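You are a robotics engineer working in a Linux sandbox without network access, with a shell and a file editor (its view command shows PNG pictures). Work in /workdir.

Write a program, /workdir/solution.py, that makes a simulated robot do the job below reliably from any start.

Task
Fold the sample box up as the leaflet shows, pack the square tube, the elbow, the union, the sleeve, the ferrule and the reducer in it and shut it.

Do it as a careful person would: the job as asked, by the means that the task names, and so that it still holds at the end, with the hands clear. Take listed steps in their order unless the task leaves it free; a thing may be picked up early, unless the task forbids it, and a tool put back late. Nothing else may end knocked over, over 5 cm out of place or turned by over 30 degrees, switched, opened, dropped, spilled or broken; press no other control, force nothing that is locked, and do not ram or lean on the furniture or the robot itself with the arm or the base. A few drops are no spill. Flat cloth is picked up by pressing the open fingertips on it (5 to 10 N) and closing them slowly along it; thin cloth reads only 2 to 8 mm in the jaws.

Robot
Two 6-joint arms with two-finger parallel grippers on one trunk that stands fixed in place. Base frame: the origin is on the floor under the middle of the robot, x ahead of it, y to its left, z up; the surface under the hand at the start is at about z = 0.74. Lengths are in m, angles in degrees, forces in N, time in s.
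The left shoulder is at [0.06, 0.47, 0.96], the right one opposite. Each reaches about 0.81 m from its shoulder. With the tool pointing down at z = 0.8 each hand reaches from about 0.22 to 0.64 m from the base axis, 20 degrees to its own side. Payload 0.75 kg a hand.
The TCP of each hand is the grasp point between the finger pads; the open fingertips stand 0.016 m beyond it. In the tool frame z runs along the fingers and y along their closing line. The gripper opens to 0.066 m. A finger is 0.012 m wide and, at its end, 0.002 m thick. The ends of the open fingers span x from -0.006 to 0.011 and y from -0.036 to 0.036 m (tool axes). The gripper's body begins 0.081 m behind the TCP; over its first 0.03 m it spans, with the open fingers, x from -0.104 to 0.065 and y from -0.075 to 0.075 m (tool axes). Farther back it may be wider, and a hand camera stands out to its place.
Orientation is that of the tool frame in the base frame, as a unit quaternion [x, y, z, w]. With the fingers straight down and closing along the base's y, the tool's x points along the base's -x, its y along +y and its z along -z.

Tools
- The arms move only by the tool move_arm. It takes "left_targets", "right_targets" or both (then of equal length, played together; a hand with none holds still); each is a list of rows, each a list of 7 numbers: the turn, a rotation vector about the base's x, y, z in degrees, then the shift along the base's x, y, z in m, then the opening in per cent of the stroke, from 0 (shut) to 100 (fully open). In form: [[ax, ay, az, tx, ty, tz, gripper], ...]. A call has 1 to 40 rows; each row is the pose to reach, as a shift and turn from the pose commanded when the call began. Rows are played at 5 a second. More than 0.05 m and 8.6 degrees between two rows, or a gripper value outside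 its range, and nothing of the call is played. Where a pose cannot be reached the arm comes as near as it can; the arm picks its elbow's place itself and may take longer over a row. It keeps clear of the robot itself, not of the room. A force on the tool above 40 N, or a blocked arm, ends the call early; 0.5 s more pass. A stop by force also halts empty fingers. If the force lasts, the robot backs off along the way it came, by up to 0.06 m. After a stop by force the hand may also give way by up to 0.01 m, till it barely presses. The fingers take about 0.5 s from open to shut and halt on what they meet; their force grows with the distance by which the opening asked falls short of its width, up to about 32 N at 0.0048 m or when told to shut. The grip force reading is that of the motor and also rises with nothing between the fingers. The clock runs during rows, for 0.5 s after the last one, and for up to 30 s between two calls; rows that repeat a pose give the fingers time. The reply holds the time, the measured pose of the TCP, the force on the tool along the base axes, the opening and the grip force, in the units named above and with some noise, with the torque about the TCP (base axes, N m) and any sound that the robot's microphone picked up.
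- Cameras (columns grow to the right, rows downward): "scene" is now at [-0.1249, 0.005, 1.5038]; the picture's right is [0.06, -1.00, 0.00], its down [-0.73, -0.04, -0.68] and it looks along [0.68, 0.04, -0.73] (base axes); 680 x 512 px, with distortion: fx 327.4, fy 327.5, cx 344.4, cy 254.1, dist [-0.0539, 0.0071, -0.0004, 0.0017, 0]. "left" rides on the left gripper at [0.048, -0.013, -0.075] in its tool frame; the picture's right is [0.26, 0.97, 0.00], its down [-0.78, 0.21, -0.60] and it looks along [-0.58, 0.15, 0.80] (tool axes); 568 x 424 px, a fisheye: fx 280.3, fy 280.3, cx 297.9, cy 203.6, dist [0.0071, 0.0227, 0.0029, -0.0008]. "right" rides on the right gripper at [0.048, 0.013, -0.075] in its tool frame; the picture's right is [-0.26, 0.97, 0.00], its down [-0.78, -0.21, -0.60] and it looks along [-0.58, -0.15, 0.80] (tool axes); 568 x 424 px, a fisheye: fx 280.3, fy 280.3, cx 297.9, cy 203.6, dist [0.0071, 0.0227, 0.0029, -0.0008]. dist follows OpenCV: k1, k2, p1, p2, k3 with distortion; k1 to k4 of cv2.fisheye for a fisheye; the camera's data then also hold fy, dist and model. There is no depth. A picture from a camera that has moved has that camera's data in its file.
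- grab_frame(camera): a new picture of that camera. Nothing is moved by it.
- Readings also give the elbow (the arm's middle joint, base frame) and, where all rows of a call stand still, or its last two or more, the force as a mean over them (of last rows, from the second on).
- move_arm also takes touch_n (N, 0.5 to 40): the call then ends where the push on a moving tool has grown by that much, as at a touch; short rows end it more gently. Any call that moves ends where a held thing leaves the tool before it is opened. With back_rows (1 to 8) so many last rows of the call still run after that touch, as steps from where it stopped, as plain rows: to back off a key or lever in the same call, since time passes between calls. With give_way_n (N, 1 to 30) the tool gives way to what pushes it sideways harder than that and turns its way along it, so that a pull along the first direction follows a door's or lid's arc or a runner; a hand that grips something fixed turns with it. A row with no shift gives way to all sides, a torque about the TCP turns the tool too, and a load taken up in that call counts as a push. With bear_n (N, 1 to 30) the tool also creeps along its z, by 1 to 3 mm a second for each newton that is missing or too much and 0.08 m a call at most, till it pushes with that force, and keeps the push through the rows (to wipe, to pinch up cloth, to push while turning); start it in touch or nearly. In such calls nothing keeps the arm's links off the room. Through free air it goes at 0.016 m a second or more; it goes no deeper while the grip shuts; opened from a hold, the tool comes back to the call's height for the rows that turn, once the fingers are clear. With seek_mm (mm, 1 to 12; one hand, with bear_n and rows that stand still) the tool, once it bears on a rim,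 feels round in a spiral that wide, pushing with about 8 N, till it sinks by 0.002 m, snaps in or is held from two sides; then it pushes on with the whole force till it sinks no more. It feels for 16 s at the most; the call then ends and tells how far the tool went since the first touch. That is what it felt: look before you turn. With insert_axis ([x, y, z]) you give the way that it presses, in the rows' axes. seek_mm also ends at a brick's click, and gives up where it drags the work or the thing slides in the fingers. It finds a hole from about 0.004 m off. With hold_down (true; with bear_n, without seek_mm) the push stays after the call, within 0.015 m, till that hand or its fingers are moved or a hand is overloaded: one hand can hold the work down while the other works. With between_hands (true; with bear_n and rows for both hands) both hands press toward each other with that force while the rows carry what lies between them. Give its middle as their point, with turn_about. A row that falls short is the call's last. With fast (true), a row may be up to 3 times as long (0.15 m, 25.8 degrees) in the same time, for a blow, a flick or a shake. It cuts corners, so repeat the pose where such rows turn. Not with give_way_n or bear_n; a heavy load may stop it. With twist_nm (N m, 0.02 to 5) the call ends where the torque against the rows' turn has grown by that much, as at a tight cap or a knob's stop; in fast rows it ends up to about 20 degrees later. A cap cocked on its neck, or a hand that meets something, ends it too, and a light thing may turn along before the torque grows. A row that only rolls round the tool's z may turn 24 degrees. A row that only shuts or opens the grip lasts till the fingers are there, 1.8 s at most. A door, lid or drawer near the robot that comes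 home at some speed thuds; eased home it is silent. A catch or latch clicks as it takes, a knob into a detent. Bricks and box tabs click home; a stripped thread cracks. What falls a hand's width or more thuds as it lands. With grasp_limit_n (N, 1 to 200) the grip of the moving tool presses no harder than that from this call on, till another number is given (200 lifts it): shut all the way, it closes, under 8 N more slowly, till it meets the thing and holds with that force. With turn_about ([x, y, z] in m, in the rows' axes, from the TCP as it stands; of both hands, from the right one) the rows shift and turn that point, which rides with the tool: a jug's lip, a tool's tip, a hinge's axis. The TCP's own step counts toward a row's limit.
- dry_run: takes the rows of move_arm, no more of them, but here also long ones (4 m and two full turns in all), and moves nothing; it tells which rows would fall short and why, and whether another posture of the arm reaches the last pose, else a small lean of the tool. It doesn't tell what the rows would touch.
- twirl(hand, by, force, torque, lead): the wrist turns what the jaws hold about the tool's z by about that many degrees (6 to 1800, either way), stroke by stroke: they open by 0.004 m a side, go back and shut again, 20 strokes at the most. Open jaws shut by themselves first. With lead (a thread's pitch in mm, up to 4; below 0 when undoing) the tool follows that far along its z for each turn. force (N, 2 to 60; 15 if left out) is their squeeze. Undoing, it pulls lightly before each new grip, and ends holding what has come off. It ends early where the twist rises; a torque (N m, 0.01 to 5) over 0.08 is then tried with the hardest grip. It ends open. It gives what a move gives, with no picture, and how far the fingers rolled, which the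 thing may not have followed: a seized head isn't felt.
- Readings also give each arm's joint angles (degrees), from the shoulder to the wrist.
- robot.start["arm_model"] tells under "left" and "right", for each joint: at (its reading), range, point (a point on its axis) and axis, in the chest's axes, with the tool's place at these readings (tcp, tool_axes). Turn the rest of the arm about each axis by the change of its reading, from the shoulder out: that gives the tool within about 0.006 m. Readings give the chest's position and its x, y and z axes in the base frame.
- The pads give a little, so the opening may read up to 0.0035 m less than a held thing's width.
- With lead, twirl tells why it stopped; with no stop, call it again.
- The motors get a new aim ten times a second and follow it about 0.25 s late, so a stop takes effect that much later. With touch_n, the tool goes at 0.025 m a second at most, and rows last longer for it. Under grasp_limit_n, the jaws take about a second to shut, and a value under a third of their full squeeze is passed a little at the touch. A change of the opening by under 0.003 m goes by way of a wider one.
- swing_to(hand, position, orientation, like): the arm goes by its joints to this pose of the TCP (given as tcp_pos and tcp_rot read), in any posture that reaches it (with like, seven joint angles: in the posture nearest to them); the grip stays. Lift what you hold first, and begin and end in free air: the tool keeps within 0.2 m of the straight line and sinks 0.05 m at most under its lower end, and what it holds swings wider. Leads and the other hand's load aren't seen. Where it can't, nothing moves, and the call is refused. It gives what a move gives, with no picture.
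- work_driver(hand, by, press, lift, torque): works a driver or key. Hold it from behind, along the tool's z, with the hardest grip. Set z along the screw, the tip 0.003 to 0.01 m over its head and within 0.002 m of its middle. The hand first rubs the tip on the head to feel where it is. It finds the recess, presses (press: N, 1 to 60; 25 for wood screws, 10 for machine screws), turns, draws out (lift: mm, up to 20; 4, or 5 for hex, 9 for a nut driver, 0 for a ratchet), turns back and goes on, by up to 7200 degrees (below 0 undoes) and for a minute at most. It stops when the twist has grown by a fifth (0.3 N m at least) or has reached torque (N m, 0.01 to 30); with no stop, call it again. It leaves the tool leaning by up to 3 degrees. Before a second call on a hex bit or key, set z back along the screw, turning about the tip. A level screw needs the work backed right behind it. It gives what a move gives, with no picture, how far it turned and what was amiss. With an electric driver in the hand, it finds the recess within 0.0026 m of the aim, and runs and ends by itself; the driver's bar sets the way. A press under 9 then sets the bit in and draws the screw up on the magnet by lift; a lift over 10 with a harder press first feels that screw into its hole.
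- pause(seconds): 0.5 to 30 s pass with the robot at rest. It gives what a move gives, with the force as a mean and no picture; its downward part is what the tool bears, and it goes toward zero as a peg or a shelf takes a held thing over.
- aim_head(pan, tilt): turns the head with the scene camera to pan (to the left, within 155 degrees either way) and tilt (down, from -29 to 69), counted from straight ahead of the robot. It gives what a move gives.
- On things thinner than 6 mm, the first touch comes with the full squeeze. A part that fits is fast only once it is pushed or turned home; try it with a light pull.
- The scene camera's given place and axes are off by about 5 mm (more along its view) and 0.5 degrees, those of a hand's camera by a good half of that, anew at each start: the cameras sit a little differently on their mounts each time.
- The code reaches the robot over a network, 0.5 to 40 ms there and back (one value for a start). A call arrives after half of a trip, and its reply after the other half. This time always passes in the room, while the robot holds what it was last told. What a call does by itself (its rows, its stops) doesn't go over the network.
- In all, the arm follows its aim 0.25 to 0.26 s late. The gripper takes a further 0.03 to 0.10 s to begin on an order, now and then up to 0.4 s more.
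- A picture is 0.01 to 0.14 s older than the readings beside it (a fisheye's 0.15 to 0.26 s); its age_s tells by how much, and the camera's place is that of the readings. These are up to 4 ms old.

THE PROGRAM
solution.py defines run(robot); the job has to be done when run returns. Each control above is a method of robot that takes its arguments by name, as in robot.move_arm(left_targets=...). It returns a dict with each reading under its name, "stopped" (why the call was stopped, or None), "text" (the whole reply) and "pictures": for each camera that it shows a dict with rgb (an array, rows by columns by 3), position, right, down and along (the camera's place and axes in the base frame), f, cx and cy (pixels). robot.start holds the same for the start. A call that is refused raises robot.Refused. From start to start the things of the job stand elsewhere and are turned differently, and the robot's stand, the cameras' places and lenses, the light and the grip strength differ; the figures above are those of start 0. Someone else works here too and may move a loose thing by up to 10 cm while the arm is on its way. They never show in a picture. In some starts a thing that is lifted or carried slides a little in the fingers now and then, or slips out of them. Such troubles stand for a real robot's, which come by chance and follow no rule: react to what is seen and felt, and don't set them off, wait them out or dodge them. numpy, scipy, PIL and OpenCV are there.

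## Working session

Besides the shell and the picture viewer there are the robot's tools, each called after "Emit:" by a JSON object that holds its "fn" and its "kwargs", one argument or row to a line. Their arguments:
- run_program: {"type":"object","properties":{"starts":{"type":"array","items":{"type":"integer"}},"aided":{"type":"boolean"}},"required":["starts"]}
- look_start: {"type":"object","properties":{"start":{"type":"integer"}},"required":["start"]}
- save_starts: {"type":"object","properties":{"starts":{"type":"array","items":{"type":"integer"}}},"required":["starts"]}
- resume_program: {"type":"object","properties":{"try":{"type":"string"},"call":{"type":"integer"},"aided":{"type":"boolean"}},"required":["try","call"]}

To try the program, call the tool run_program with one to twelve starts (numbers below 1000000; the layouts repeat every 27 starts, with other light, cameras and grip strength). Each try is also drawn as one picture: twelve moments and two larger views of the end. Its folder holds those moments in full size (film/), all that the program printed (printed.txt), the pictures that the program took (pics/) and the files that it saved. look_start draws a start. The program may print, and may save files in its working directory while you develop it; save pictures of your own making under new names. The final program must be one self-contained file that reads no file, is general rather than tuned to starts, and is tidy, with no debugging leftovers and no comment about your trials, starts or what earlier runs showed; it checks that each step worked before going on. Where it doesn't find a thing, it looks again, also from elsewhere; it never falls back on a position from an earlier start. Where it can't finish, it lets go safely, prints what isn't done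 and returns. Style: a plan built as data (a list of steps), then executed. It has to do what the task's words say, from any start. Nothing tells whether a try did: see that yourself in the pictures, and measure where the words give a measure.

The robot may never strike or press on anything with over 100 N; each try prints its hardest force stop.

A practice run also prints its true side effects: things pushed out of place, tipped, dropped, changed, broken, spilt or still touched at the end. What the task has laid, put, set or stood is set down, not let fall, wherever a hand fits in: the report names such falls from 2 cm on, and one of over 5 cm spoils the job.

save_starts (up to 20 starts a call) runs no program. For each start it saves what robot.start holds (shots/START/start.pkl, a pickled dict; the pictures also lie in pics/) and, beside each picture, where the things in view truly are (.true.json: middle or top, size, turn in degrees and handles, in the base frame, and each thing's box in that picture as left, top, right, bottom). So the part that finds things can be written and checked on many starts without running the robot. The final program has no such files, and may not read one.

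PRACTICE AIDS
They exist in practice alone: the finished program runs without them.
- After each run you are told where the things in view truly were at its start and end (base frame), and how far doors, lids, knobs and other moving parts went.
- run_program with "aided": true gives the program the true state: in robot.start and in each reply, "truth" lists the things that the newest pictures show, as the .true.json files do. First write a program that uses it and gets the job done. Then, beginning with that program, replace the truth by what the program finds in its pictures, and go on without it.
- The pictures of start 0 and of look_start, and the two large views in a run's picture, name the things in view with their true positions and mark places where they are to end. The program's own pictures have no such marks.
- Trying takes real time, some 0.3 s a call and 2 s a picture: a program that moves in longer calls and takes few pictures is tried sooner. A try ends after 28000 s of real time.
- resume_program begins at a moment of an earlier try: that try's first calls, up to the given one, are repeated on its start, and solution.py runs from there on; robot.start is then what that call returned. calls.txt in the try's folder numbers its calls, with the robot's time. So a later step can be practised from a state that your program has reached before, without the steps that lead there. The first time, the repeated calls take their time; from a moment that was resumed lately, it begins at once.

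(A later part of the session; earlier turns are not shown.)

```bash
cd /workdir && cat src/c_box.py src/d_rig.py
```

```text
# ---------------------------------------------------------------- the box

def mirrored(half):
    return half + [(-x, y) for x, y in reversed(half)]


def blank_panels():
    """Each panel of the flat blank: its parent, a point on its crease, the way it extends from there, its outline.

    The blank's frame has its origin in the middle of the floor, y toward the lid and z up.
    """
    panels = {
        "floor": (None, (0, 0), Y, mirrored([(0.101, -0.0746), (0.101, 0.0746)])),
        "front": ("floor", (0, -0.0746), -Y, mirrored([(0.1015, -0.1288), (0.1015, -0.0746)])),
        "top": ("front", (0, -0.1288), -Y, mirrored([(0.099, -0.1333), (0.099, -0.1288)])),
        "inner": ("top", (0, -0.1333), -Y, mirrored([(0.096, -0.185), (0.099, -0.1333)])),
        "back": ("floor", (0, 0.0746), Y, mirrored([(0.101, 0.0746), (0.101, 0.1285)])),
        "lid": ("back", (0, 0.1285), Y, mirrored([(0.0975, 0.1285), (0.0975, 0.2705)])),
        "flap": ("lid", (0, 0.2705), Y, mirrored([(0.093, 0.2705), (0.0805, 0.317)])),
    }
    side = [(0.101, -0.0722), (0.1553, -0.0722), (0.1553, 0.0722), (0.101, 0.0722)]
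    front_ear = [(0.1033, -0.1305), (0.1445, -0.1305), (0.1535, -0.111), (0.1535, -0.0722), (0.1033, -0.0722)]
    back_ear = [(0.1033, 0.0722), (0.1535, 0.0722), (0.1535, 0.112), (0.1435, 0.1315), (0.1033, 0.1315)]
    wing = [(0.0975, 0.1345), (0.105, 0.1362), (0.113, 0.141), (0.129, 0.1585), (0.144, 0.186), (0.144, 0.2495),
            (0.0975, 0.266)]
    for sign, mark in ((1, "+"), (-1, "-")):
        for name, parent, pivot, way, outline in (
                ("side", "floor", (0.101, 0), X, side),
                ("front ear", "side" + mark, (0.128, -0.0722), -Y, front_ear),
                ("back ear", "side" + mark, (0.128, 0.0722), Y, back_ear),
                ("wing", "lid", (0.0975, 0.2), X, wing)):
            panels[name + mark] = (parent, (sign * pivot[0], pivot[1]), way * [sign, 1, 1],
                                   [(sign * x, y) for x, y in outline[::sign]])
    return {name: (parent, np.array([*pivot, 0.0]), way, np.array([(x, y, 0.0) for x, y in outline]))
            for name, (parent, pivot, way, outline) in panels.items()}


PANELS = blank_panels()
NAMES = list(PANELS)


def carried_by(name):
    """The panel and all that hang on it."""
    return [name] + [further for other in NAMES if PANELS[other][0] == name for further in carried_by(other)]


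def edge_samples(step=0.005):
    """Points along the cut edges and creases: panel, place, outward normal and the panel beyond a crease (or -1)."""
    rows = []
    for index, (name, (parent, pivot, way, outline)) in enumerate(PANELS.items()):
        for first, second in zip(outline, np.roll(outline, -1, 0)):
            length = np.linalg.norm(second - first)
            normal = np.cross(unit(second - first), Z)
            count = int(length / step) if length > 0.007 else 0
            for share in (np.arange(count) + 0.5) / max(count, 1):
                place = first + share * (second - first)
                if any(PANELS[child][0] == name and abs((place - PANELS[child][1]) @ PANELS[child][2]) < 1e-4
                       for child in NAMES):
                    continue
                crease = parent is not None and abs((place - pivot) @ way) < 1e-4
                rows.append((index, place, normal, NAMES.index(parent) if crease else -1))
    return [np.array(column) for column in zip(*rows)]


EDGES = edge_samples()


class Box:
    """Where the floor of the box lies and how far each crease is folded (degrees)."""

    def __init__(self, pose, angles=None):
        self.pose = pose
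        self.angles = dict.fromkeys(NAMES[1:], 0.0) | (angles or {})

    def changed(self, angles):
        return Box(self.pose, self.angles | angles)

    def frames(self):
        """For each panel, the motion that takes its flat outline to where it is."""
        frames = {"floor": self.pose}
        for name, (parent, pivot, way, _) in PANELS.items():
            if parent:
                frames[name] = frames[parent] @ turn(np.cross(way, Z), self.angles[name], pivot)
        return frames

    def corners(self):
        return {name: apply(pose, PANELS[name][3]) for name, pose in self.frames().items()}

    def cast(self, origin, rays):
        """For each ray, the first panel that it meets (-1 for none) and how far away."""
        nearest, which = np.full(len(rays), np.inf), np.full(len(rays), -1)
        for index, (name, pose) in enumerate(self.frames().items()):
            start, ways = apply(inverse(pose), origin), rays @ pose[:3, :3]
            reach = -start[2] / np.where(np.abs(ways[:, 2]) < 1e-9, 1e-9, ways[:, 2])
            outline = PANELS[name][3][:, :2]
            sides = np.roll(outline, -1, 0) - outline
            inward = np.column_stack([-sides[:, 1], sides[:, 0]])
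            spots = start[:2] + ways[:, :2] * reach[:, None]
            hit = (spots @ inward.T >= (outline * inward).sum(1)).all(1) & (reach > 0) & (reach < nearest)
            nearest[hit], which[hit] = reach[hit], index
        return which, nearest


def match_edges(picture, box, span):
    """Looks up to span pixels across each visible edge of the box for that edge in the picture.

    Gives, for the edges in view: panel, place on the flat blank, direction of search, pixel found and weight.
    """
    panel, flat, normal, beyond = EDGES
    frames = np.array(list(box.frames().values()))[panel]
    axes, eye = frames[:, :3, :3], picture.pose[:3, 3]
    places = np.einsum("nij,nj->ni", axes, flat) + frames[:, :3, 3]
    outward = np.einsum("nij,nj->ni", axes, normal)
    sight = unit(eye - places)
    facing = (axes[:, :, 2] * sight).sum(1)
    lift = np.sign(facing) * np.where((beyond < 0) & ((outward * sight).sum(1) > 0), -0.5, 0.5) * CARD
    flat = flat + np.outer(lift, Z)
    places = places + axes[:, :, 2] * lift[:, None]
    pixels = picture.project(places)
    tangent = picture.project(places + 1e-4 * np.cross(axes[:, :, 2], outward)) - pixels
    across = unit(np.column_stack([tangent[:, 1], -tangent[:, 0]]))
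    across *= np.sign(((picture.project(places + 1e-4 * outward) - pixels) * across).sum(1))[:, None]
    distance = np.linalg.norm(eye - places, axis=1)
    seen = (box.cast(eye, -sight)[1] > distance - 0.006) & (picture.sample(picture.hidden, pixels, 1) < 0.5)
    panel, flat, beyond, pixels, across, distance = (a[seen] for a in (panel, flat, beyond, pixels, across, distance))
    if not seen.any():
        return panel, flat, across, pixels, distance
    margin = np.maximum(2.5, 0.004 * picture.focal[0] / distance)[:, None]
    inside = box.cast(eye, picture.rays(pixels - across * margin))[0]
    outside = box.cast(eye, picture.rays(pixels + across * margin))[0]
    normals = np.array([pose[:3, 2] for pose in box.frames().values()])
    rim = (inside >= 0) & (outside < 0)
    level = (inside >= 0) & (outside >= 0) & ((normals[inside] * normals[outside]).sum(1) > 0.97)
    line = level & (beyond >= 0)
    fold = (inside >= 0) & (outside >= 0) & ~level

    steps = np.arange(-span - 4, span + 4.01, 0.5)
    grid = pixels[:, None] + across[:, None] * steps[:, None]
    warmth, light = picture.sample(picture.warmth, grid), picture.sample(picture.light, grid)
    blocked = picture.sample(picture.hidden, grid, 1) > 0.1
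    score = np.zeros((len(pixels), len(steps) - 16))
    score[rim] = (warmth[:, 5:-11] - warmth[:, 11:-5])[rim] / 0.25
    if span <= 8:
        score[line] = ((light[:, :-16] + light[:, 16:]) / 2 - light[:, 8:-8])[line] / 0.05
    score[fold] = np.abs(light[:, 6:-10] - light[:, 10:-6])[fold] / 0.08
    score[blocked[:, :-16] | blocked[:, 16:] | blocked[:, 8:-8]] = 0
    rows = np.arange(len(pixels))
    best = np.clip((score * (1 - 0.5 * (steps[8:-8] / span) ** 2)).argmax(1), 1, score.shape[1] - 2)
    before, peak, after = score[rows, best - 1], score[rows, best], score[rows, best + 1]
    shift = steps[8:-8][best] + 0.25 * np.clip((before - after) / np.minimum(before - 2 * peak + after, -1e-9), -1, 1)
    weight = (peak > 0.55) * np.where(rim, 1.0, 0.35)
    keep = (rim | fold | (line & (span <= 8))) & ~blocked[:, len(steps) // 2]
    return panel[keep], flat[keep], across[keep], (pixels + across * shift[:, None])[keep], weight[keep]


def edge_equations(picture, box, match, creases):
    """Misfit of matched edges in pixels, and its slopes by a twist of the box (about its middle) and by its creases."""
    panel, flat, across, found, _ = match
    frames = box.frames()
    poses = np.array(list(frames.values()))[panel]
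    places = np.einsum("nij,nj->ni", poses[:, :3, :3], flat) + poses[:, :3, 3]
    pixels = picture.project(places)
    slope = np.column_stack([((picture.project(places + 1e-5 * axis) - pixels) * across).sum(1) / 1e-5 for axis in (X, Y, Z)])
    columns = [np.cross(places - box.pose[:3, 3], slope), slope]
    for name in creases:
        _, pivot, way, _ = PANELS[name]
        motion = np.cross(frames[name][:3, :3] @ np.cross(way, Z), places - apply(frames[name], pivot))
        columns.append(((motion * slope).sum(1) * np.isin(panel, [NAMES.index(n) for n in carried_by(name)]))[:, None])
    return ((found - pixels) * across).sum(1), np.hstack(columns)


def shifted(pose, step):
    """The pose after a twist about its own origin, in the room's axes."""
    return frame(pose[:3, 3] + step[3:6], rot(step[:3]) @ pose[:3, :3])


def fit_view(picture, box, spans):
    """Fits all six freedoms of the box to one picture. Gives the pose, its information matrix and the share that fits."""
    box = Box(box.pose, box.angles)
    information, share = np.zeros((6, 6)), 0.0
    for span in spans:
        match = match_edges(picture, box, span)
        if len(match[0]) < 40:
            return box.pose, information, 0.0
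        for _ in range(4):
            misfit, slopes = edge_equations(picture, box, match, [])
            weight = match[4] / (1 + (misfit / (0.2 * span + 0.1)) ** 2)
            information = slopes.T @ (slopes * weight[:, None])
            steady = np.diag([300] * 3 + [3e4] * 3) * span / 10
            box.pose = shifted(box.pose, np.linalg.solve(information + steady, slopes.T @ (weight * misfit)))
        share = ((np.abs(misfit) < 1.5) & (match[4] > 0)).mean()
    return box.pose, information, share


def find_blank(picture):
    """The flat blank's pose, by laying its outline over a top view of the table at every turn."""
    cell, low = 0.005, np.array([-0.2, -0.85])
    xs, ys = np.meshgrid(np.arange(260) * cell + low[0], np.arange(340) * cell + low[1], indexing="ij")
    pixels = picture.project(np.stack([xs, ys, np.full_like(xs, TABLE)], -1))
    warmth, light = picture.sample(picture.warmth, pixels), picture.sample(picture.light, pixels)
    bench = (xs > 0.2) & (xs < 0.75) & (np.abs(ys) < 0.55)
    lit = light > np.percentile(light[bench], 80) - 0.75
    brown = np.clip((warmth - np.percentile(warmth[bench & lit], 30) - 0.27) / 0.15, -1, 1) * lit
    best = (-np.inf, None)
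    for yaw in range(0, 360, 3):
        shape = np.zeros((151, 151), np.uint8)
        for _, _, _, outline in PANELS.values():
            cv2.fillConvexPoly(shape, np.round((apply(turn(Z, yaw), outline)[:, 1::-1] / cell + 75) * 8).astype(np.int32), 1, shift=3)
        template = 2.0 * shape - cv2.dilate(shape, np.ones((9, 9), np.uint8))
        _, score, _, (column, row) = cv2.minMaxLoc(cv2.matchTemplate(brown.astype(np.float32), template.astype(np.float32), cv2.TM_CCORR))
        if score / np.abs(template).sum() > best[0]:
            place = low + (np.array([row, column]) + 75) * cell
            best = (score / np.abs(template).sum(), frame([*place, TABLE + CARD / 2]) @ turn(Z, yaw))
    return best[1] if best[0] > 0.5 else None


# ---------------------------------------------------------------- the robot

class Way:
    """A way point of one hand: tool pose, finger gap (None keeps it) and the force that it is to press with."""

    def __init__(self, pose, gap=None, push=(0, 0, 0)):
        self.pose, self.gap, self.push = pose, gap, np.array(push, float)


class Rig:
    """Moves the calibrated arms and takes pictures."""

    def __init__(self, robot):
        self.robot = robot
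        self.arms = {side: Arm(robot.start, side) for side in ("left", "right")}
        self.scene_error = np.eye(4)
        self.clicks = 0

    def note(self, reply):
        for arm in self.arms.values():
            arm.read(reply)
        self.clicks += str(reply.get("heard")).count("click")
        return reply

    def look(self, camera):
        picture = Picture(self.robot.grab_frame(camera=camera)["pictures"][camera])
        dark = picture.light < np.percentile(picture.light, 90) - 0.95
        dark &= picture.warmth < np.median(picture.warmth[dark]) + 0.3
        if camera == "scene":
            picture.pose = self.scene_error @ picture.pose
        else:
            arm = self.arms[camera]
            picture.pose, picture.q = arm.pose @ arm.mount, arm.q
        picture.hidden = cv2.dilate(cv2.morphologyEx(dark.astype(np.float32), cv2.MORPH_OPEN, np.ones((4, 4))), np.ones((5, 5)))
        return picture

    def command(self, arm, order, q):
        """Commands a pose outright. Rows only tell changes, and a stop leaves it unknown what they start from."""
        self.note(self.robot.swing_to(hand=arm.side, position=order[:3, 3].tolist(),
                                      orientation=Rotation.from_matrix(order[:3, :3]).as_quat().tolist(),
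                                      like=np.degrees(np.insert(q, 2, 0)).tolist()))
        arm.order, arm.lost = order, False

    def swing(self, arm, q):
        arm.way = np.sign(q - arm.q)
        self.command(arm, arm.chain(q)[0], q)
        arm.goal, arm.aim, arm.push = arm.pose, arm.q, np.zeros(3)

    def trace(self, arm, ways, speed, after=None):
        """Rows (joint readings, gap, push) along straight lines through the way points, from here or after a row."""
        rows, q = [], after[0] if after else arm.q
        last = Way(arm.true_pose(q), *after[1:]) if after else Way(arm.goal, arm.opening, arm.push)
        for way in ways:
            way = Way(way.pose, last.gap if way.gap is None else way.gap, way.push)
            distance, angle = apart(last.pose, way.pose)
            count = int(max(distance / (0.2 * speed), angle / min(6.0, 80 * speed), abs(way.gap - last.gap) / 0.025) + 0.999) or 1
            for share in np.arange(1, count + 1) / count:
                q, error = arm.solve(blend(last.pose, way.pose, share), q)
                if error > 0.002:
                    raise Trouble(f"the {arm.side} hand cannot reach {way.pose[:3, 3].round(3)}")
                rows.append((q, last.gap + share * (way.gap - last.gap), last.push + share * (way.push - last.push)))
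            last = way
        return rows

    def other(self, arm):
        return self.arms["left" if arm.side == "right" else "right"]

    def room(self, arm, rows):
        """How near the hand comes to the other one along these rows."""
        other = self.other(arm)
        return min(hand_distance(apply(arm.true_pose(q), hand_points(gap)), other.goal, other.opening) for q, gap, _ in rows)

    def play(self, tracks, rest=1):
        """Plays rows for one or both arms together; the shorter track waits at its end."""
        if len(tracks) == 1 and any(self.room(arm, rows[1:] or rows) <= 0 for arm, rows in tracks.items()):
            raise Trouble("the hands would meet")
        length = max(len(rows) for rows in tracks.values()) + rest
        orders = [{arm: (arm.order, arm.opening) for arm in self.arms.values()} for _ in range(length)]
        for arm, rows in tracks.items():
            rows = rows + rows[-1:] * (length - len(rows))
            for order, pose, row in zip(orders, arm.orders([row[0] for row in rows], [row[2] for row in rows]), rows):
                order[arm] = (pose, row[1])
        while orders:
            orders = orders[self.send(orders):]
        for arm, rows in tracks.items():
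            arm.goal, arm.push = arm.true_pose(rows[-1][0]), rows[-1][2]

    def send(self, orders):
        """Makes one call of as many orders as fit into it, and tells how many of them are done."""
        steps, last = [], {arm: arm.order for arm in self.arms.values()}
        for index, order in enumerate(orders):
            spans = [apart(last[arm], pose) for arm, (pose, _) in order.items()]
            count = int(max(max(distance / 0.048, angle / 8.3) for distance, angle in spans)) + 1
            steps += [(index + part // count, {arm: (blend(last[arm], pose, part / count), gap) for arm, (pose, gap) in order.items()})
                      for part in range(1, count + 1)]
            last = {arm: pose for arm, (pose, _) in order.items()}
        steps = steps[:40]
        reply = self.note(self.robot.move_arm(**{arm.side + "_targets": [
            [*np.degrees(rotvec(step[arm][0][:3, :3] @ arm.order[:3, :3].T)).tolist(),
             *(step[arm][0][:3, 3] - arm.order[:3, 3]).tolist(), float(np.clip(step[arm][1] / STROKE, 0, 1) * 100)]
            for _, step in steps] for arm in last}))
        stop, row = str(reply["stopped"]), re.search(r"row (\d+)", str(reply["stopped"]))
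        done, step = steps[min(int(row[1]), len(steps)) - 1 if row else -1]
        for arm in last:
            arm.order, arm.opening = step[arm]
        if "left the tool" in stop:
            for arm in sorted(last, key=lambda arm: -np.linalg.norm(arm.push)):
                self.command(arm, arm.order, arm.q)
        elif reply["stopped"] or "out of reach" in reply["text"]:
            for arm in last:
                arm.order, arm.goal, arm.aim, arm.push, arm.lost = arm.reading.copy(), arm.pose, arm.q, np.zeros(3), True
            raise Halted(stop if reply["stopped"] else "a pose was out of reach")
        return done

    def move(self, arm, ways, speed=0.06, rest=1):
        self.play({arm: self.trace(arm, ways, speed)}, rest)

    def steer(self, arm, ways, speed=0.04, most=7.0, spy=None):
        """Takes way points one call at a time, each time pushing harder against what held the hand off the last one."""
        extra = np.zeros(3)
        for way in ways:
            self.move(arm, [Way(way.pose, way.gap, way.push + extra)], speed)
            reach = arm.jacobian(arm.q)[1][:3]
            extra += 0.7 * np.linalg.solve(reach / STIFFNESS @ reach.T, (arm.goal - arm.pose)[:3, 3])
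            extra *= min(1, most / np.linalg.norm(extra))
            if spy: spy(extra)

    def glide(self, arm, q, gap=None, first=None):
        """Rows that take the joints straight to a posture."""
        gap, first = arm.opening if gap is None else gap, arm.q if first is None else first
        count = int(max(np.abs(q - first).max() / 0.16, apart(arm.true_pose(first), arm.true_pose(q))[0] / 0.03)) + 1
        return [(first + (q - first) * share, gap, np.zeros(3)) for share in np.arange(1, count + 1) / count]

    def posture(self, arm, pose):
        found = arm.postures(pose)
        if not found:
            raise Trouble(f"the {arm.side} hand cannot reach {pose[:3, 3].round(3)}")
        return min(found, key=lambda q: np.abs(q - arm.q)[3:].sum() + 0.5 * abs(q[3]))
```

```bash
cd /workdir && cat src/e_calib.py src/f_parts.py src/f_track.py
```

```text
# ---------------------------------------------------------------- calibration

# The left hand's views of the blank (x, y, z, yaw, lean, roll); the right hand mirrors them.
VIEWS = [(0.30, 0.19, 0.93, 0, 0, 0), (0.30, 0.15, 0.86, -45, 5, 0), (0.42, 0.2, 0.88, -90, 10, 0), (0.45, 0.15, 0.85, -70, 25, 30),
         (0.32, 0.14, 0.85, 0, 20, 40), (0.27, 0.2, 0.85, -45, 5, -10), (0.37, 0.22, 0.83, -70, 20, 0)]


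def leaning(yaw, lean, roll=0):
    """Tool axes: fingers down, then leant toward the heading yaw and rolled about themselves (degrees)."""
    return rot(Z * np.radians(yaw)) @ rot(Y * np.radians(180 - lean)) @ rot(Z * np.radians(roll))


def fit_arms(arms, pictures, pose):
    """Fits the arms' joint offsets, the cameras' mounts and the blank's pose to pictures of the flat blank."""
    mounts = {side: fit_mount(pictures[side], side) for side in arms}

    def unpack(values):
        blank = shifted(pose, np.r_[0, 0, values[24], values[25:27], 0])
        return blank, {side: (values[12 * i:12 * i + 6], mounts[side] @ twist(values[12 * i + 6:12 * i + 12]))
                       for i, side in enumerate(arms)}

    def misfit(values, views):
        blank, models = unpack(values)
        rows = [values / np.array(([0.015, 0.012, 0.012, 0.05, 0.02, 0.08] + [0.005] * 3 + [0.0007] * 3) * 2 + [0.03, 0.02, 0.02])]
        for side, q, seen, root in views:
            expected = inverse(arms[side].chain(q + models[side][0])[0] @ models[side][1]) @ blank
            rows.append(root @ np.r_[rotvec(expected[:3, :3] @ seen[:3, :3].T), expected[:3, 3] - seen[:3, 3]])
        return np.concatenate(rows)

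    values = np.zeros(27)
    for spans, rolls, least in (((45, 35, 25, 16, 10, 6, 3, 3), (0, -6, 6), 0.7), ((14, 9, 6, 3, 3), (0,), 0.7), ((6, 3, 2), (0,), 0.75)):
        blank, models = unpack(values)
        views = []
        for side, arm in arms.items():
            for picture in pictures[side]:
                for roll in rolls:
                    picture.pose = arm.chain(picture.q + models[side][0])[0] @ turn(Z, roll) @ models[side][1]
                    found, information, share = fit_view(picture, Box(blank), spans)
                    if share > least:
                        axes = np.kron(np.eye(2), picture.pose[:3, :3].T)
                        seen = inverse(picture.pose) @ found
                        spread = axes @ np.linalg.inv(information + np.eye(6)) @ axes.T * 9 + np.diag([0.003] * 3 + [0.0008] * 3) ** 2
                        views.append((side, picture.q, seen, np.linalg.cholesky(np.linalg.inv(spread)).T))
                        break
        values = least_squares(misfit, values, args=(views,), x_scale=0.01, loss="soft_l1").x
    blank, models = unpack(values)
    for side, arm in arms.items():
        arm.offsets, arm.mount = models[side]
        arm.goal = arm.pose
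    return blank, {side: sum(view[0] == side for view in views) for side in arms}


# ---------------------------------------------------------------- the parts

def ring(centre, axis, radius, corners=24, phase=0.0):
    """The corners of a regular polygon round an axis that is level or upright."""
    first = X if abs(axis[2]) > 0.9 else np.cross(Z, axis)
    angles = np.radians(phase + np.arange(corners) * 360 / corners)[:, None]
    return np.add(centre, radius * (first * np.cos(angles) + np.cross(axis, first) * np.sin(angles)))


def turned(*profile):
    """The rings of an upright round part, from pairs of height and radius."""
    return [ring(Z * height, Z, radius) for height, radius in profile]


def bent_pipe(bend, socket):
    stations = [(-45, -socket), (-45, -socket / 2), *((angle, 0) for angle in range(-45, 46, 15)), (45, socket / 2), (45, socket)]
    return [ring(bend * (Y + heading(angle - 90)) + heading(angle) * more + Z * 0.012, heading(angle), 0.0115, 16)
            for angle, more in stations]


class Kind:
    """A kind of part. Its frame lies on the table under the place to grip it, with y along the jaws' closing line.

    rings are cross sections that span its shape; after a turn by period it looks the same (0 if it is round).
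    The jaws meet its width with the fingertips at height. Each colour of its palette is given like PLAIN's.
    """

    def __init__(self, rings, period, width, height, palette):
        self.rings, self.period, self.width, self.height, self.palette = rings, period, width, height, palette
        self.points = np.vstack(rings)

    def yaws(self, step):
        return np.arange(0, self.period or 1, step)


# Colours against the table's: log red/green, log green/blue, log brightness, and how far each may stray.
PLAIN = [((0, 0, -0.08), (0.05, 0.06, 0.22)), ((0.18, 0.23, -0.15), (0.05, 0.06, 0.4))]
BORE = ((0, 0, -2.3), (0.15, 0.2, 0.7))
KINDS = {
    "square tube": Kind([ring((x, 0, 0.01), X, 0.0141, 4, 45) for x in np.linspace(-0.04, 0.04, 17)], 180, 0.02, 0.005,
                        [((0.9, 0, -0.7), (0.35, 0.12, 0.5)), ((0, -0.03, 0.15), (0.05, 0.06, 0.35))]),
    "elbow": Kind(bent_pipe(0.027, 0.017), 360, 0.023, 0.004, [((0.5, 0.38, -0.55), (0.12, 0.12, 0.5))]),
    "union": Kind([ring((x, 0, 0.015), X, *((0.0173, 6) if abs(x) < 0.0075 else (0.0105, 16)))
                   for x in (-0.022, -0.015, -0.008, -0.007, 0, 0.007, 0.008, 0.015, 0.022)], 180, 0.034, 0.006,
                  [((0.02, 0.21, -0.4), (0.04, 0.07, 0.55))]),
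    "sleeve": Kind(turned((0, 0.0165), (0.01, 0.0165), (0.02, 0.0165)), 0, 0.033, 0.005,
                   [((0.18, 0.45, -0.75), (0.07, 0.15, 0.4)), ((0.1, 0.2, -1.9), (0.1, 0.15, 0.6))]),
    "ferrule": Kind(turned((0, 0.0252), (0.003, 0.0252), (0.0075, 0.0127), (0.0215, 0.0127)), 0, 0.0254, 0.01,
                    [((0, -0.03, -0.6), (0.05, 0.06, 0.25))]),
    "reducer": Kind(turned((0, 0.0212), (0.006, 0.0212), (0.015, 0.0173), (0.024, 0.0134), (0.03, 0.0134)), 0, 0.042, 0.002,
                    [((0, -0.03, -1.4), (0.06, 0.09, 0.3)), BORE]),
}


class TopView:
    """A square of a picture laid out as seen from above, with its colours taken against those of the table."""

    def __init__(self, picture, centre, half, cell, height=0.01):
        self.eye, self.cell, self.level = picture.pose[:3, 3], cell, TABLE + height
        steps = np.arange(-int(half / cell), int(half / cell) + 1) * cell
        self.places = np.stack(np.broadcast_arrays(centre[0] + steps[:, None], centre[1] + steps, self.level), -1)
        pixels = picture.project(self.places)
        self.colours = np.stack([picture.sample(layer, pixels) for layer in picture.colours()], -1).astype(np.float32)
        self.colours[..., 2] -= cv2.resize(median_filter(cv2.resize(self.colours[..., 2], None, fx=cell / 0.01, fy=cell / 0.01), 13),
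                                           self.colours.shape[:2])
        self.edges = edge_field(self.colours * np.float32([2, 2, 1]), 0.05)

    def likeness(self, palette):
        return np.max([np.exp(-0.5 * (((self.colours - colour) / stray) ** 2).sum(-1)) for colour, stray in palette], 0)

    def template(self, kind, pose):
        """The part's area less its surroundings, and the edges that it shows."""
        reach = int(0.058 / self.cell)

        def shadow(pieces):
            mask = np.zeros((2 * reach + 1,) * 2, np.uint8)
            for piece in pieces:
                sight = apply(pose, piece) - self.eye
                spots = (self.eye + sight * ((self.level - self.eye[2]) / sight[:, 2:]) - pose[:3, 3]) / self.cell + reach
                cv2.fillConvexPoly(mask, cv2.convexHull(np.round(spots[:, 1::-1] * 16).astype(np.int32)), 1, shift=4)
            return gaussian_filter(mask.astype(np.float32), 0.8)

        area = shadow(np.vstack(pair) for pair in zip(kind.rings, kind.rings[1:]))
        rim = gaussian_filter(area, 0.005 / self.cell) * (1 - area)
        edges = edge_field(area[..., None], 0.3) + (0 if kind.period else edge_field(shadow(kind.rings[-1:])[..., None], 0.3))
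        return np.dstack([area / area.sum() - 0.6 * rim / rim.sum(), 0.6 * edges / np.linalg.norm(edges, axis=2).sum()])

    def match(self, kind, yaws, allowed=True):
        """The score and pose of the best fit of a part, among these turns and the allowed places."""
        image = np.dstack([self.likeness(kind.palette) - self.likeness(PLAIN), self.edges]).astype(np.float32)
        middle, best = self.places[len(image) // 2, len(image) // 2] * (1, 1, 0) + Z * TABLE, (-np.inf, None)
        for yaw in yaws:
            template = self.template(kind, frame(middle) @ turn(Z, yaw)).astype(np.float32)
            scores = cv2.matchTemplate(cv2.copyMakeBorder(image, *[len(template) // 2] * 4, cv2.BORDER_REPLICATE), template, cv2.TM_CCORR)
            spot = np.unravel_index(np.where(allowed, scores, -9).argmax(), scores.shape)
            if scores[spot] > best[0]:
                best = (scores[spot], frame([*self.places[spot][:2], TABLE]) @ turn(Z, yaw))
        return best

    def within(self, place, distance):
        return np.linalg.norm(self.places[..., :2] - place[:2], axis=2) < distance


def edge_field(image, soft):
    """Strength (up to 1) and doubled direction of the edges in an image of several layers."""
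    down, right = np.gradient(image, axis=(0, 1))
    return np.stack([(down * down - right * right).sum(-1), 2 * (down * right).sum(-1)], -1) / (
        (down * down + right * right).sum(-1, keepdims=True) + soft ** 2)


def refine_part(picture, kind, pose, distance):
    """Fits a part closely within some distance of a pose. Gives the score and the pose."""
    fine = 0.0008 if picture.fisheye else 0.0015
    for cell, span, yaws in ((0.002, distance, kind.yaws(15)), (fine, 0.008, np.linspace(-12, 12, 9) if kind.period else [0])):
        view = TopView(picture, pose[:3, 3], span + 0.07, cell)
        score, pose = view.match(kind, np.add(yaws, bearing(pose[:3, 0])), view.within(pose[:3, 3], span))
    return score, pose


# ---------------------------------------------------------------- following the box

def fit_box(pictures, box, doubts, spans):
    """Fits the box's place on the table and its creases to pictures, each of which may be a little off.

    doubts gives for each crease how many degrees it may differ from the angle that the box has now.
    Gives the fitted box and the share of its edges that the pictures confirm.
    """
    creases, guess = list(doubts), box
    box, size = Box(box.pose, box.angles), 6 + len(doubts)
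    prior = 1 / np.r_[1e-4, 1e-4, 0.3, 0.05, 0.05, 1e-5, np.radians(list(doubts.values())),
                      np.tile([0.006] * 3 + [0.002] * 3, len(pictures))] ** 2
    errors, share = np.zeros((len(pictures), 6)), 0.0
    for span in spans:
        matches = [match_edges(picture, Box(shifted(box.pose, error), box.angles), span * (1 if picture.fisheye else 0.4) + 1)
                   for picture, error in zip(pictures, errors)]
        for _ in range(3):
            state = np.r_[np.zeros(6), np.radians([box.angles[name] - guess.angles[name] for name in creases]), errors.ravel()]
            information, pull, fits = np.diag(prior), -prior * state, [[False]]
            for index, (picture, match) in enumerate(zip(pictures, matches)):
                if len(match[0]):
                    misfit, slopes = edge_equations(picture, Box(shifted(box.pose, errors[index]), box.angles), match, creases)
                    weight = match[4] / (1 + (misfit / (0.2 * span + 0.3)) ** 2) / (1 + 0.3 * span)
                    columns = np.r_[:size, size + 6 * index + np.arange(6)]
                    slopes = np.hstack([slopes, slopes[:, :6]])
                    information[np.ix_(columns, columns)] += slopes.T @ (slopes * weight[:, None])
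                    pull[columns] += slopes.T @ (weight * misfit)
                    fits.append((np.abs(misfit) < 1.5) & (match[4] > 0))
            step = np.linalg.solve(information, pull)
            box.pose = shifted(box.pose, step[:6] * [0, 0, 1, 1, 1, 0])
            box.angles |= {name: box.angles[name] + np.degrees(change) for name, change in zip(creases, step[6:])}
            errors += step[size:].reshape(-1, 6)
            share = np.concatenate(fits).mean()
    return box, share
```

```bash
cd /workdir && cat src/g_job.py
```

```text
# ---------------------------------------------------------------- hand poses

def springs_to(angle):
    """Where a crease comes to rest that was folded this far."""
    return 0.6 * max(angle - 15, 0)


def jaws(arm, place, closing, tilt=0.0, lean=0.0):
    """Tool axes with the jaws closing along a level direction, the hand tilted out that way and leant toward its arm."""
    ahead = np.cross(Z, closing)
    ahead = ahead * np.sign(ahead @ (place - arm.shoulder))
    return rot(np.cross(Z, closing) * np.radians(tilt)) @ leaning(bearing(ahead), lean)


def least_lean(arm, place):
    """How far the hand has to lean to reach a place on the table with some room to spare."""
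    return np.degrees(np.arcsin(np.clip((np.linalg.norm((place - arm.shoulder)[:2]) - 0.55) / 0.2, 0, 1)))


def fingertip_at(point, axes, side, gap):
    """The tool pose that puts the lower corner of one fingertip, the one toward side (None for both), on a point."""
    finger = 0 if side is None else np.sign(axes[:, 1] @ side)
    corner = TIP + X * 0.005 * np.clip(-8 * axes[2, 0], -1, 1) + Y * finger * gap / 2
    return frame(point - axes @ corner, axes)


def raised(pose, height):
    return frame(Z * height) @ pose


class Arc:
    """Way points for the finger that turns a panel of some width about its crease, from lying flat toward out."""

    def __init__(self, arm, hinge, out, width, lean=0.0):
        self.arm, self.hinge, self.out, self.width, self.lean = arm, hinge, out, width, lean

    def way(self, degrees, radius=None, press=0.0, turning=0.0, down=0.0):
        """The forces are toward the crease, square to the panel and downward."""
        along = self.out * np.cos(np.radians(degrees)) + Z * np.sin(np.radians(degrees))
        behind = self.out * np.sin(np.radians(degrees)) - Z * np.cos(np.radians(degrees))
        axes = jaws(self.arm, self.hinge, self.out, np.interp(degrees, (10, 45), (6, 14)), np.interp(degrees, (30, 100), (0, self.lean)))
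        gap = np.interp(degrees, (95, 135), (STROKE, 0.025))
        point = self.hinge + along * (radius or self.width - 0.013) + behind * CARD / 2
        return Way(fingertip_at(point, axes, self.out, gap), gap, -along * press - behind * turning - Z * down)


# ---------------------------------------------------------------- the job

class Job:
    """The folding and packing. Places on the box are given as u (away from the robot), v (toward the lid) and height."""

    def __init__(self, robot):
        self.rig = Rig(robot)
        self.box = self.flip = self.front = self.rear = None

    def at(self, u, v, z=0.0):
        return apply(self.box.pose, (self.flip * u, v, z))

    def toward(self, u, v, z=0.0):
        return self.box.pose[:3, :3] @ (self.flip * u, v, z)

    def named(self, panel, u):
        return panel + "-+"[self.flip * u > 0]

    def park(self):
        """Takes both hands out of the head camera's view of the table."""
        self.rig.play({arm: self.route(arm, frame((0.3, 0.46 * arm.sign, 1.05), leaning(0, 0)), STROKE, 0.24)
                       for arm in self.rig.arms.values()}, rest=2)

    def calibrate(self):
        """Finds the flat blank and uses it as the pattern by which arms and cameras are calibrated."""
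        rig = self.rig
        for arm in rig.arms.values():
            rig.swing(arm, rig.posture(arm, frame((0.3, 0.46 * arm.sign, 1.05), leaning(0, 0))))
        rig.note(rig.robot.aim_head(pan=0, tilt=55))
        rig.scene_error = np.eye(4)
        pose = find_blank(rig.look("scene"))
        if pose is None:
            raise Trouble("the flat box was not found")
        pictures = {side: [] for side in rig.arms}
        for x, y, z, yaw, lean, roll in VIEWS:
            rig.play({arm: rig.glide(arm, rig.posture(arm, frame((x, y * arm.sign + pose[1, 3] / 2, z),
                                                                 leaning(yaw * arm.sign, lean, roll * arm.sign))))
                      for arm in rig.arms.values()}, rest=2)
            for side in rig.arms:
                pictures[side].append(rig.look(side))
        self.park()
        scene = rig.look("scene")
        again = find_blank(scene)
        if again is None or apart(pose, again)[0] > 0.008 or apart(pose, again)[1] > 4:
            raise Trouble("the flat box was moved")
        pose, counts = fit_arms(rig.arms, pictures, pose)
        seen, _, share = fit_view(scene, Box(pose), (6, 4, 3, 2, 2))
        print("calibrated", counts, round(share, 2))
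        if min(counts.values()) < 4 or share < 0.6:
            raise Trouble("the arms could not be calibrated")
        rig.scene_error, self.box = pose @ inverse(seen), Box(pose)
        self.flip = 1 if pose[1, 1] > 0 else -1
        self.front, self.rear = (rig.arms[side] for side in ("right", "left")[::self.flip])

    def route(self, arm, pose, gap, height):
        """Rows that go up, across and down to a pose, with the fingertips at least this high over the table on the way."""
        rig = self.rig

        def lifted(pose, gap):
            return raised(pose, max(TABLE + height - apply(pose, finger_points(gap))[..., 2].min(), 0))

        if arm.lost:
            rig.move(arm, [Way(raised(lifted(arm.goal, arm.opening), 0.02))], 0.1)
            rig.swing(arm, arm.q)
        first, last, routes = lifted(arm.goal, arm.opening), lifted(pose, gap), []
        for aside in (0, 0.05, 0.1):
            shift = frame(Y * arm.sign * aside)
            rows = rig.trace(arm, [Way(first)] + [Way(shift @ first)] * bool(aside), 0.12)
            rows += rig.glide(arm, rig.posture(arm, shift @ last), gap, rows[-1][0])
            routes.append(rows + rig.trace(arm, [Way(last)] * bool(aside) + [Way(pose, gap)], 0.12, rows[-1]))
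            if rig.room(arm, routes[-1]) > min(0.02, rig.room(arm, [routes[-1][0], routes[-1][-1]]) - 0.003):
                return routes[-1]
        return max(routes, key=lambda rows: rig.room(arm, rows))

    def travel(self, arm, pose, gap, height=0.09):
        """Takes a hand to a pose. The other one makes room first, unless it holds the work."""
        rig, other = self.rig, self.rig.other(arm)
        for _ in range(3):
            if not other.push.any() and rig.room(arm, [(rig.posture(arm, raised(pose, up)), gap, 0) for up in (0, 0.05, height)]) < 0.04:
                rig.play({other: self.route(other, frame(Y * other.sign * 0.08) @ other.goal, other.opening, height)}, rest=0)
        rig.play({arm: self.route(arm, pose, gap, height)})

    def stand_by(self, *arms, height=0.09):
        """Takes hands back to where their cameras overlook the box."""
        tracks = {}
        for arm in arms:
            other = self.rig.other(arm)
            v = -0.16 if arm is self.front else 0.2
            if other.push.any() and arm is self.rear:
                v = max(v, apply(inverse(self.box.pose), other.goal[:3, 3])[1] + 0.17)
            place = self.at(-0.05, v, 0.15)
            tracks[arm] = self.route(arm, frame(place, leaning(bearing(self.at(0, 0) - place) - 15 * arm.sign, 5)), STROKE, height)
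        self.rig.play(tracks, rest=2)

    def track(self, doubts=(), cameras=("scene", "left", "right"), spans=(24, 16, 10, 6, 3, 2)):
        pictures = [self.rig.look(camera) for camera in cameras]
        self.box, share = fit_box(pictures, self.box, dict.fromkeys(NAMES[1:], 2.0) | dict(doubts), spans)
        return share

    def press(self, arm, u, v, gap=STROKE, lean=35, force=14):
        """Holds the card down with both fingertips."""
        place = self.at(u, v, CARD / 2)
        pose = fingertip_at(place, jaws(arm, place, self.toward(1, 0), 0, lean), None, gap)
        self.travel(arm, raised(pose, 0.012), gap)
        self.rig.move(arm, [Way(pose), Way(pose, push=-Z * force)], 0.03)

    def shove(self, target, height):
        """Presses on the card with both shut hands and carries it toward a pose."""
        def touch(arm, spot, pose):
            place = apply(pose, spot)
            return fingertip_at(place, leaning(bearing(place - arm.shoulder), max(least_lean(arm, place), 10)), None, 0)

        def awkward(arm, spot):
            places = [apply(pose, spot) for pose in (self.box.pose, target)]
            return (sum(max(least_lean(arm, place) - 20, 0) / 100 + 8 * max(0.32 - place[0], 0) for place in places)
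                    + abs(spot[0]) - abs(spot[1]))

        rig, flat = self.rig, self.box.angles["inner"] < 20
        spots = {arm: min((np.array([u, v, CARD / 2]) for u in np.linspace(-1, 1, 5) * (0.065 if flat else 0.03) for v in along),
                          key=lambda spot: awkward(arm, spot))
                 for arm, along in ((self.front, (-0.11, -0.15) if flat else (-0.02,)), (self.rear, (0.11, 0.17) if flat else (0.21,)))}
        distance, angle = apart(self.box.pose, target)
        count = int(max(distance / 0.01, angle / 2.5)) + 1
        rig.play({arm: self.route(arm, raised(touch(arm, spot, self.box.pose), 0.008), 0, height) for arm, spot in spots.items()})
        rig.play({arm: rig.trace(arm, [Way(touch(arm, spot, self.box.pose), push=-Z * 5)], 0.025) for arm, spot in spots.items()})
        tracks = {}
        for arm, spot in spots.items():
            drag = 2.5 * unit(apply(target, spot) - apply(self.box.pose, spot)) - Z * 5
            ways = [Way(touch(arm, spot, blend(self.box.pose, target, step / count)), push=drag) for step in range(count + 1)]
            end = ways[-1].pose
            tracks[arm] = rig.trace(arm, ways + [ways[-1], Way(end, push=-Z * 5), Way(end), Way(raised(end, 0.03))], 0.1)
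        rig.play(tracks)
        self.box.pose = blend(self.box.pose, target, 0.85)

    def slide(self, x, y, v=0.0, tolerance=0.007):
        """Slides the box till it lies square, its middle line at x (checked at v) and its floor at y toward its front."""
        target = frame((x, y * self.front.sign, self.box.pose[2, 3])) @ turn(Z, 90 - 90 * self.flip)
        for attempt in range(9):
            distance, angle = apart(self.box.pose, target)
            if abs(self.at(0, v)[0] - x) < tolerance and distance < 2 * tolerance and angle < 3.5:
                return self.stand_by(self.front, self.rear) if attempt else None
            self.shove(blend(self.box.pose, target, min(1.15, 0.09 / distance, 18 / angle)), 0.01 if attempt else 0.09)
            self.track(spans=(40, 28, 18, 10, 6, 3, 2))
        raise Trouble("the box could not be slid into place")

    def lift_edge(self, arc):
        """Gets a flat panel off the table by pushing against its edge with the inside of a finger, and rising.

        A finger that slips still leaves the edge a little open, where its pad takes it better the next time.
        """
        rig, arm, pin = self.rig, arc.arm, self.rig.other(arc.arm)

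        def beyond(ways, speed=0.01, rest=1):
            rig.move(arm, ways, speed, rest)
            return (arm.goal - arm.pose)[:3, 3] @ arc.out

        self.travel(arm, raised(arc.way(0, arc.width + 0.008).pose, 0.008), STROKE)
        for force in (4.5, 4.5, 5.5, 4, 5, 6, 4, 5):
            edge, pinned = arc.width, pin.pose
            rig.move(arm, [arc.way(0, edge + 0.008, down=5)], 0.03)
            for _ in range(2):
                edge -= beyond([arc.way(0, edge, force + 1.5, down=5)], rest=2)
            held = (edge > arc.width - 0.018
                    and beyond([arc.way(0, edge, force + 0.5, down=2.5), arc.way(0, edge, force), arc.way(2, edge, force)]) < 0.004
                    and beyond([arc.way(10, edge, force + 1, 1)]) < 0.005
                    and beyond([arc.way(20, edge, 5, 2), arc.way(30, edge - 0.001, 4, 2)], 0.025) < 0.005)
            print("lift", force, round(edge * 1000, 1), held)
            arc.hinge = arc.hinge + arc.out * ((pin.pose - pinned)[:3, 3] @ arc.out)
            if held:
                return
            rig.move(arm, [Way(raised(arm.pose, 0.008)), Way(raised(arc.way(0, arc.width + 0.008).pose, 0.012))], 0.04, rest=0)
        raise Trouble("an edge could not be lifted off the table")

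    def fold_over(self, arc, angle, force):
        """Folds a flat panel so far over that it springs back to about upright."""
        self.lift_edge(arc)
        ways = [arc.way(45, arc.width - 0.007, 2, 2)] + [arc.way(a, turning=2) for a in np.linspace(60, angle, 9)]
        self.rig.move(arc.arm, ways + [arc.way(angle, down=force)], 0.035, rest=2)
        self.rig.move(arc.arm, [arc.way(a) for a in np.linspace(angle, springs_to(angle) - 20, 6)], 0.06)
        self.stand_by(arc.arm)

    def fold_side(self, u):
        name, ears = self.named("side", u), [self.named(ear, u) for ear in ("front ear", "back ear")]
        self.press(self.rear, -0.025 * u, 0.0, 0.045, 38, 18)
        self.fold_over(Arc(self.front, self.at(0.101 * u, -0.052), self.toward(u, 0), 0.0543, 20), 166, 13)
        self.box.angles |= {name: 85} | dict.fromkeys(ears, -30)
        self.track({name: 10} | dict.fromkeys(ears, 15))

    def hold_side(self, arm, u, v):
        """Pinches a side wall from above and holds it just short of upright."""
        place = self.at(0.1035 * u, v, 0.034)
        pose = fingertip_at(place, jaws(arm, place, self.toward(u, 0), 4, 38), None, 0)
        self.travel(arm, pose, 0.034)
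        self.rig.move(arm, [Way(pose, 0.008), Way(pose, 0), Way(pose, 0, -Z * 2)], rest=3)

    def let_go(self, arm):
        self.rig.move(arm, [Way(arm.goal), Way(arm.goal, 0.03)], rest=2)

    def fold_ear(self, u, v):
        """Sweeps an ear round with one finger and creases it against its side wall between both."""
        arm, other = (self.front, self.rear) if v < 0 else (self.rear, self.front)
        name = self.named("front ear" if v < 0 else "back ear", u)
        self.hold_side(other, u, 0.055 if v < 0 else -0.036)
        tilt = np.clip(least_lean(arm, self.at(0.135 * u, 0.1 * v)) - 10, 0, 10)
        axes, height, wall = jaws(arm, self.at(0, 0), self.toward(1, 0), -tilt, 27), 0.027, 0.103

        def way(degrees):
            cos, sin = np.cos(np.radians(degrees)), np.sin(np.radians(degrees))
            clear = np.interp(degrees, (0, 90, 130), (0.014, 0.004, 0.002))
            across = wall - 0.034 * sin + clear * cos
            gap = max(wall + 0.01 - across, 0.006)
            return Way(fingertip_at(self.at(u * across, v * (0.0722 + 0.034 * cos + clear * sin), height), axes, self.toward(-u, 0), gap), gap)

        first = min(self.box.angles[name], 60) - 22
        self.travel(arm, way(first).pose, way(first).gap)
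        squeeze = fingertip_at(self.at(u * (wall + CARD / 2), v * 0.044, height), axes, self.toward(u, 0), 0.008)
        self.rig.move(arm, [way(a) for a in np.linspace(first, 150, 11)[1:]] + [Way(squeeze, 0.008)], 0.05, rest=3)
        self.rig.move(arm, [way(a) for a in (150, 125, 100, 75)], 0.06)
        self.box.angles[name] = 90
        self.let_go(other)
        self.stand_by(arm, other)
        self.track({name: 10, self.named("side", u): 5})

    def crease_inner(self):
        self.press(self.rear, 0, 0.045, 0.02, 42, 18)
        self.fold_over(Arc(self.front, self.at(0, -0.131), self.toward(0, -1), 0.054), 174, 6)
        self.box.angles |= {"top": 70, "inner": 4}
        self.track({"front": 10, "top": 15, "inner": 5})

    def roll_front(self):
        """Stands the front wall up with one finger, while the other rolls the inner wall over the ears till it clicks."""
        arm, out, u = self.front, self.toward(0, -1), 0.03
        arc = Arc(arm, self.at(u, -0.0746), out, 0.055)

        def grip(degrees):
            corner = self.at(u, -0.0746 - 0.0542 * np.cos(np.radians(degrees)), 0.0542 * np.sin(np.radians(degrees)))
            axes = jaws(arm, corner, out, -degrees / 6)
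            return fingertip_at(corner - 0.03 * axes[:, 2], axes, None, 0)

        def span(outer, inner, inward, down=0.0):
            """Puts the fingertips on two places, each given as distance inside the wall's crease and height."""
            across = np.subtract(inner, outer)
            axes, gap = jaws(arm, arc.hinge, out, np.degrees(np.arctan2(across[1], across[0]))), np.linalg.norm(across)
            return Way(fingertip_at(self.at(u, outer[0] - 0.0746, outer[1]), axes, out, gap), gap, -out * inward - Z * down)

        self.travel(arm, grip(0), 0.04)
        self.rig.move(arm, [Way(grip(0), 0.008), Way(grip(0), 0)], rest=3)
        self.rig.move(arm, [Way(grip(a), 0, Z * 2) for a in (15, 30, 45)] + [Way(grip(25), 0)], 0.04)
        self.rig.move(arm, [Way(arm.goal, STROKE), arc.way(5, 0.08), arc.way(8, 0.056)], 0.05)
        self.rig.move(arm, [arc.way(a, r, 0, 2) for a, r in ((25, 0.052), (45, 0.048), (60, 0.042))], 0.03)
        ways = [span(outer, np.add(outer, gap * 0.707), 2) for outer, gap in (((-0.016, 0.04), STROKE), ((-0.006, 0.042), STROKE), ((-0.003, 0.042), STROKE), ((-0.003, 0.042), 0.053))]
        for share in np.linspace(0, 1, 9):
            down, radius = np.radians(-10 + 95 * share), 0.036 - 0.003 * share
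            ways.append(span((-0.003 + 0.002 * share, max(0.041 - 0.028 * share, 0.021)),
                             (0.002 + 0.003 * share + radius * np.cos(down), 0.055 - radius * np.sin(down)), 2 - 2 * share, 2 * np.cos(down)))
        self.rig.steer(arm, ways)
        self.seat_tabs(u)
        self.box.angles |= {"front": 90, "top": 90, "inner": 90}
        self.stand_by(arm, self.rear)
        self.track()

    def seat_tabs(self, u):
        """Squeezes the double wall and rocks the jaws, which draws the inner wall down, till its tabs drop into their slots."""
        arm, place = self.front, self.at(u, -0.0724, 0.014)
        upright, rocked = (fingertip_at(place, jaws(arm, place, self.toward(0, -1), tilt), None, 0) for tilt in (3, -8))
        for _ in range(4):
            if self.rig.clicks >= 2:
                break
            self.rig.move(arm, [Way(upright, 0.014)])
            self.rig.move(arm, [Way(upright, 0)], rest=2)
            self.rig.move(arm, [Way(rocked)], 0.04)
            self.probe("rocked", ("scene",))
            self.rig.move(arm, [Way(rocked, 0.014)])
            self.probe("let", ("scene",))
        self.rig.move(arm, [Way(upright, 0.04)])

    def fold_wing(self, u):
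        name = self.named("wing", u)
        self.press(self.front, -0.015 * u - 0.005, 0.175, 0.045, 38, 18)
        self.fold_over(Arc(self.rear, self.at(0.0975 * u, 0.228), self.toward(u, 0), 0.0465, 25), 174, 5)
        self.box.angles[name] = 94
        self.track({name: 10})

    def fold_flap(self):
        self.press(self.front, -0.01, 0.175, 0.02, 38, 18)
        self.fold_over(Arc(self.rear, self.at(0.0, 0.2705), self.toward(0, 1), 0.0465), 112, 0)
        self.box.angles["flap"] = 58
        self.track({"flap": 10})
```

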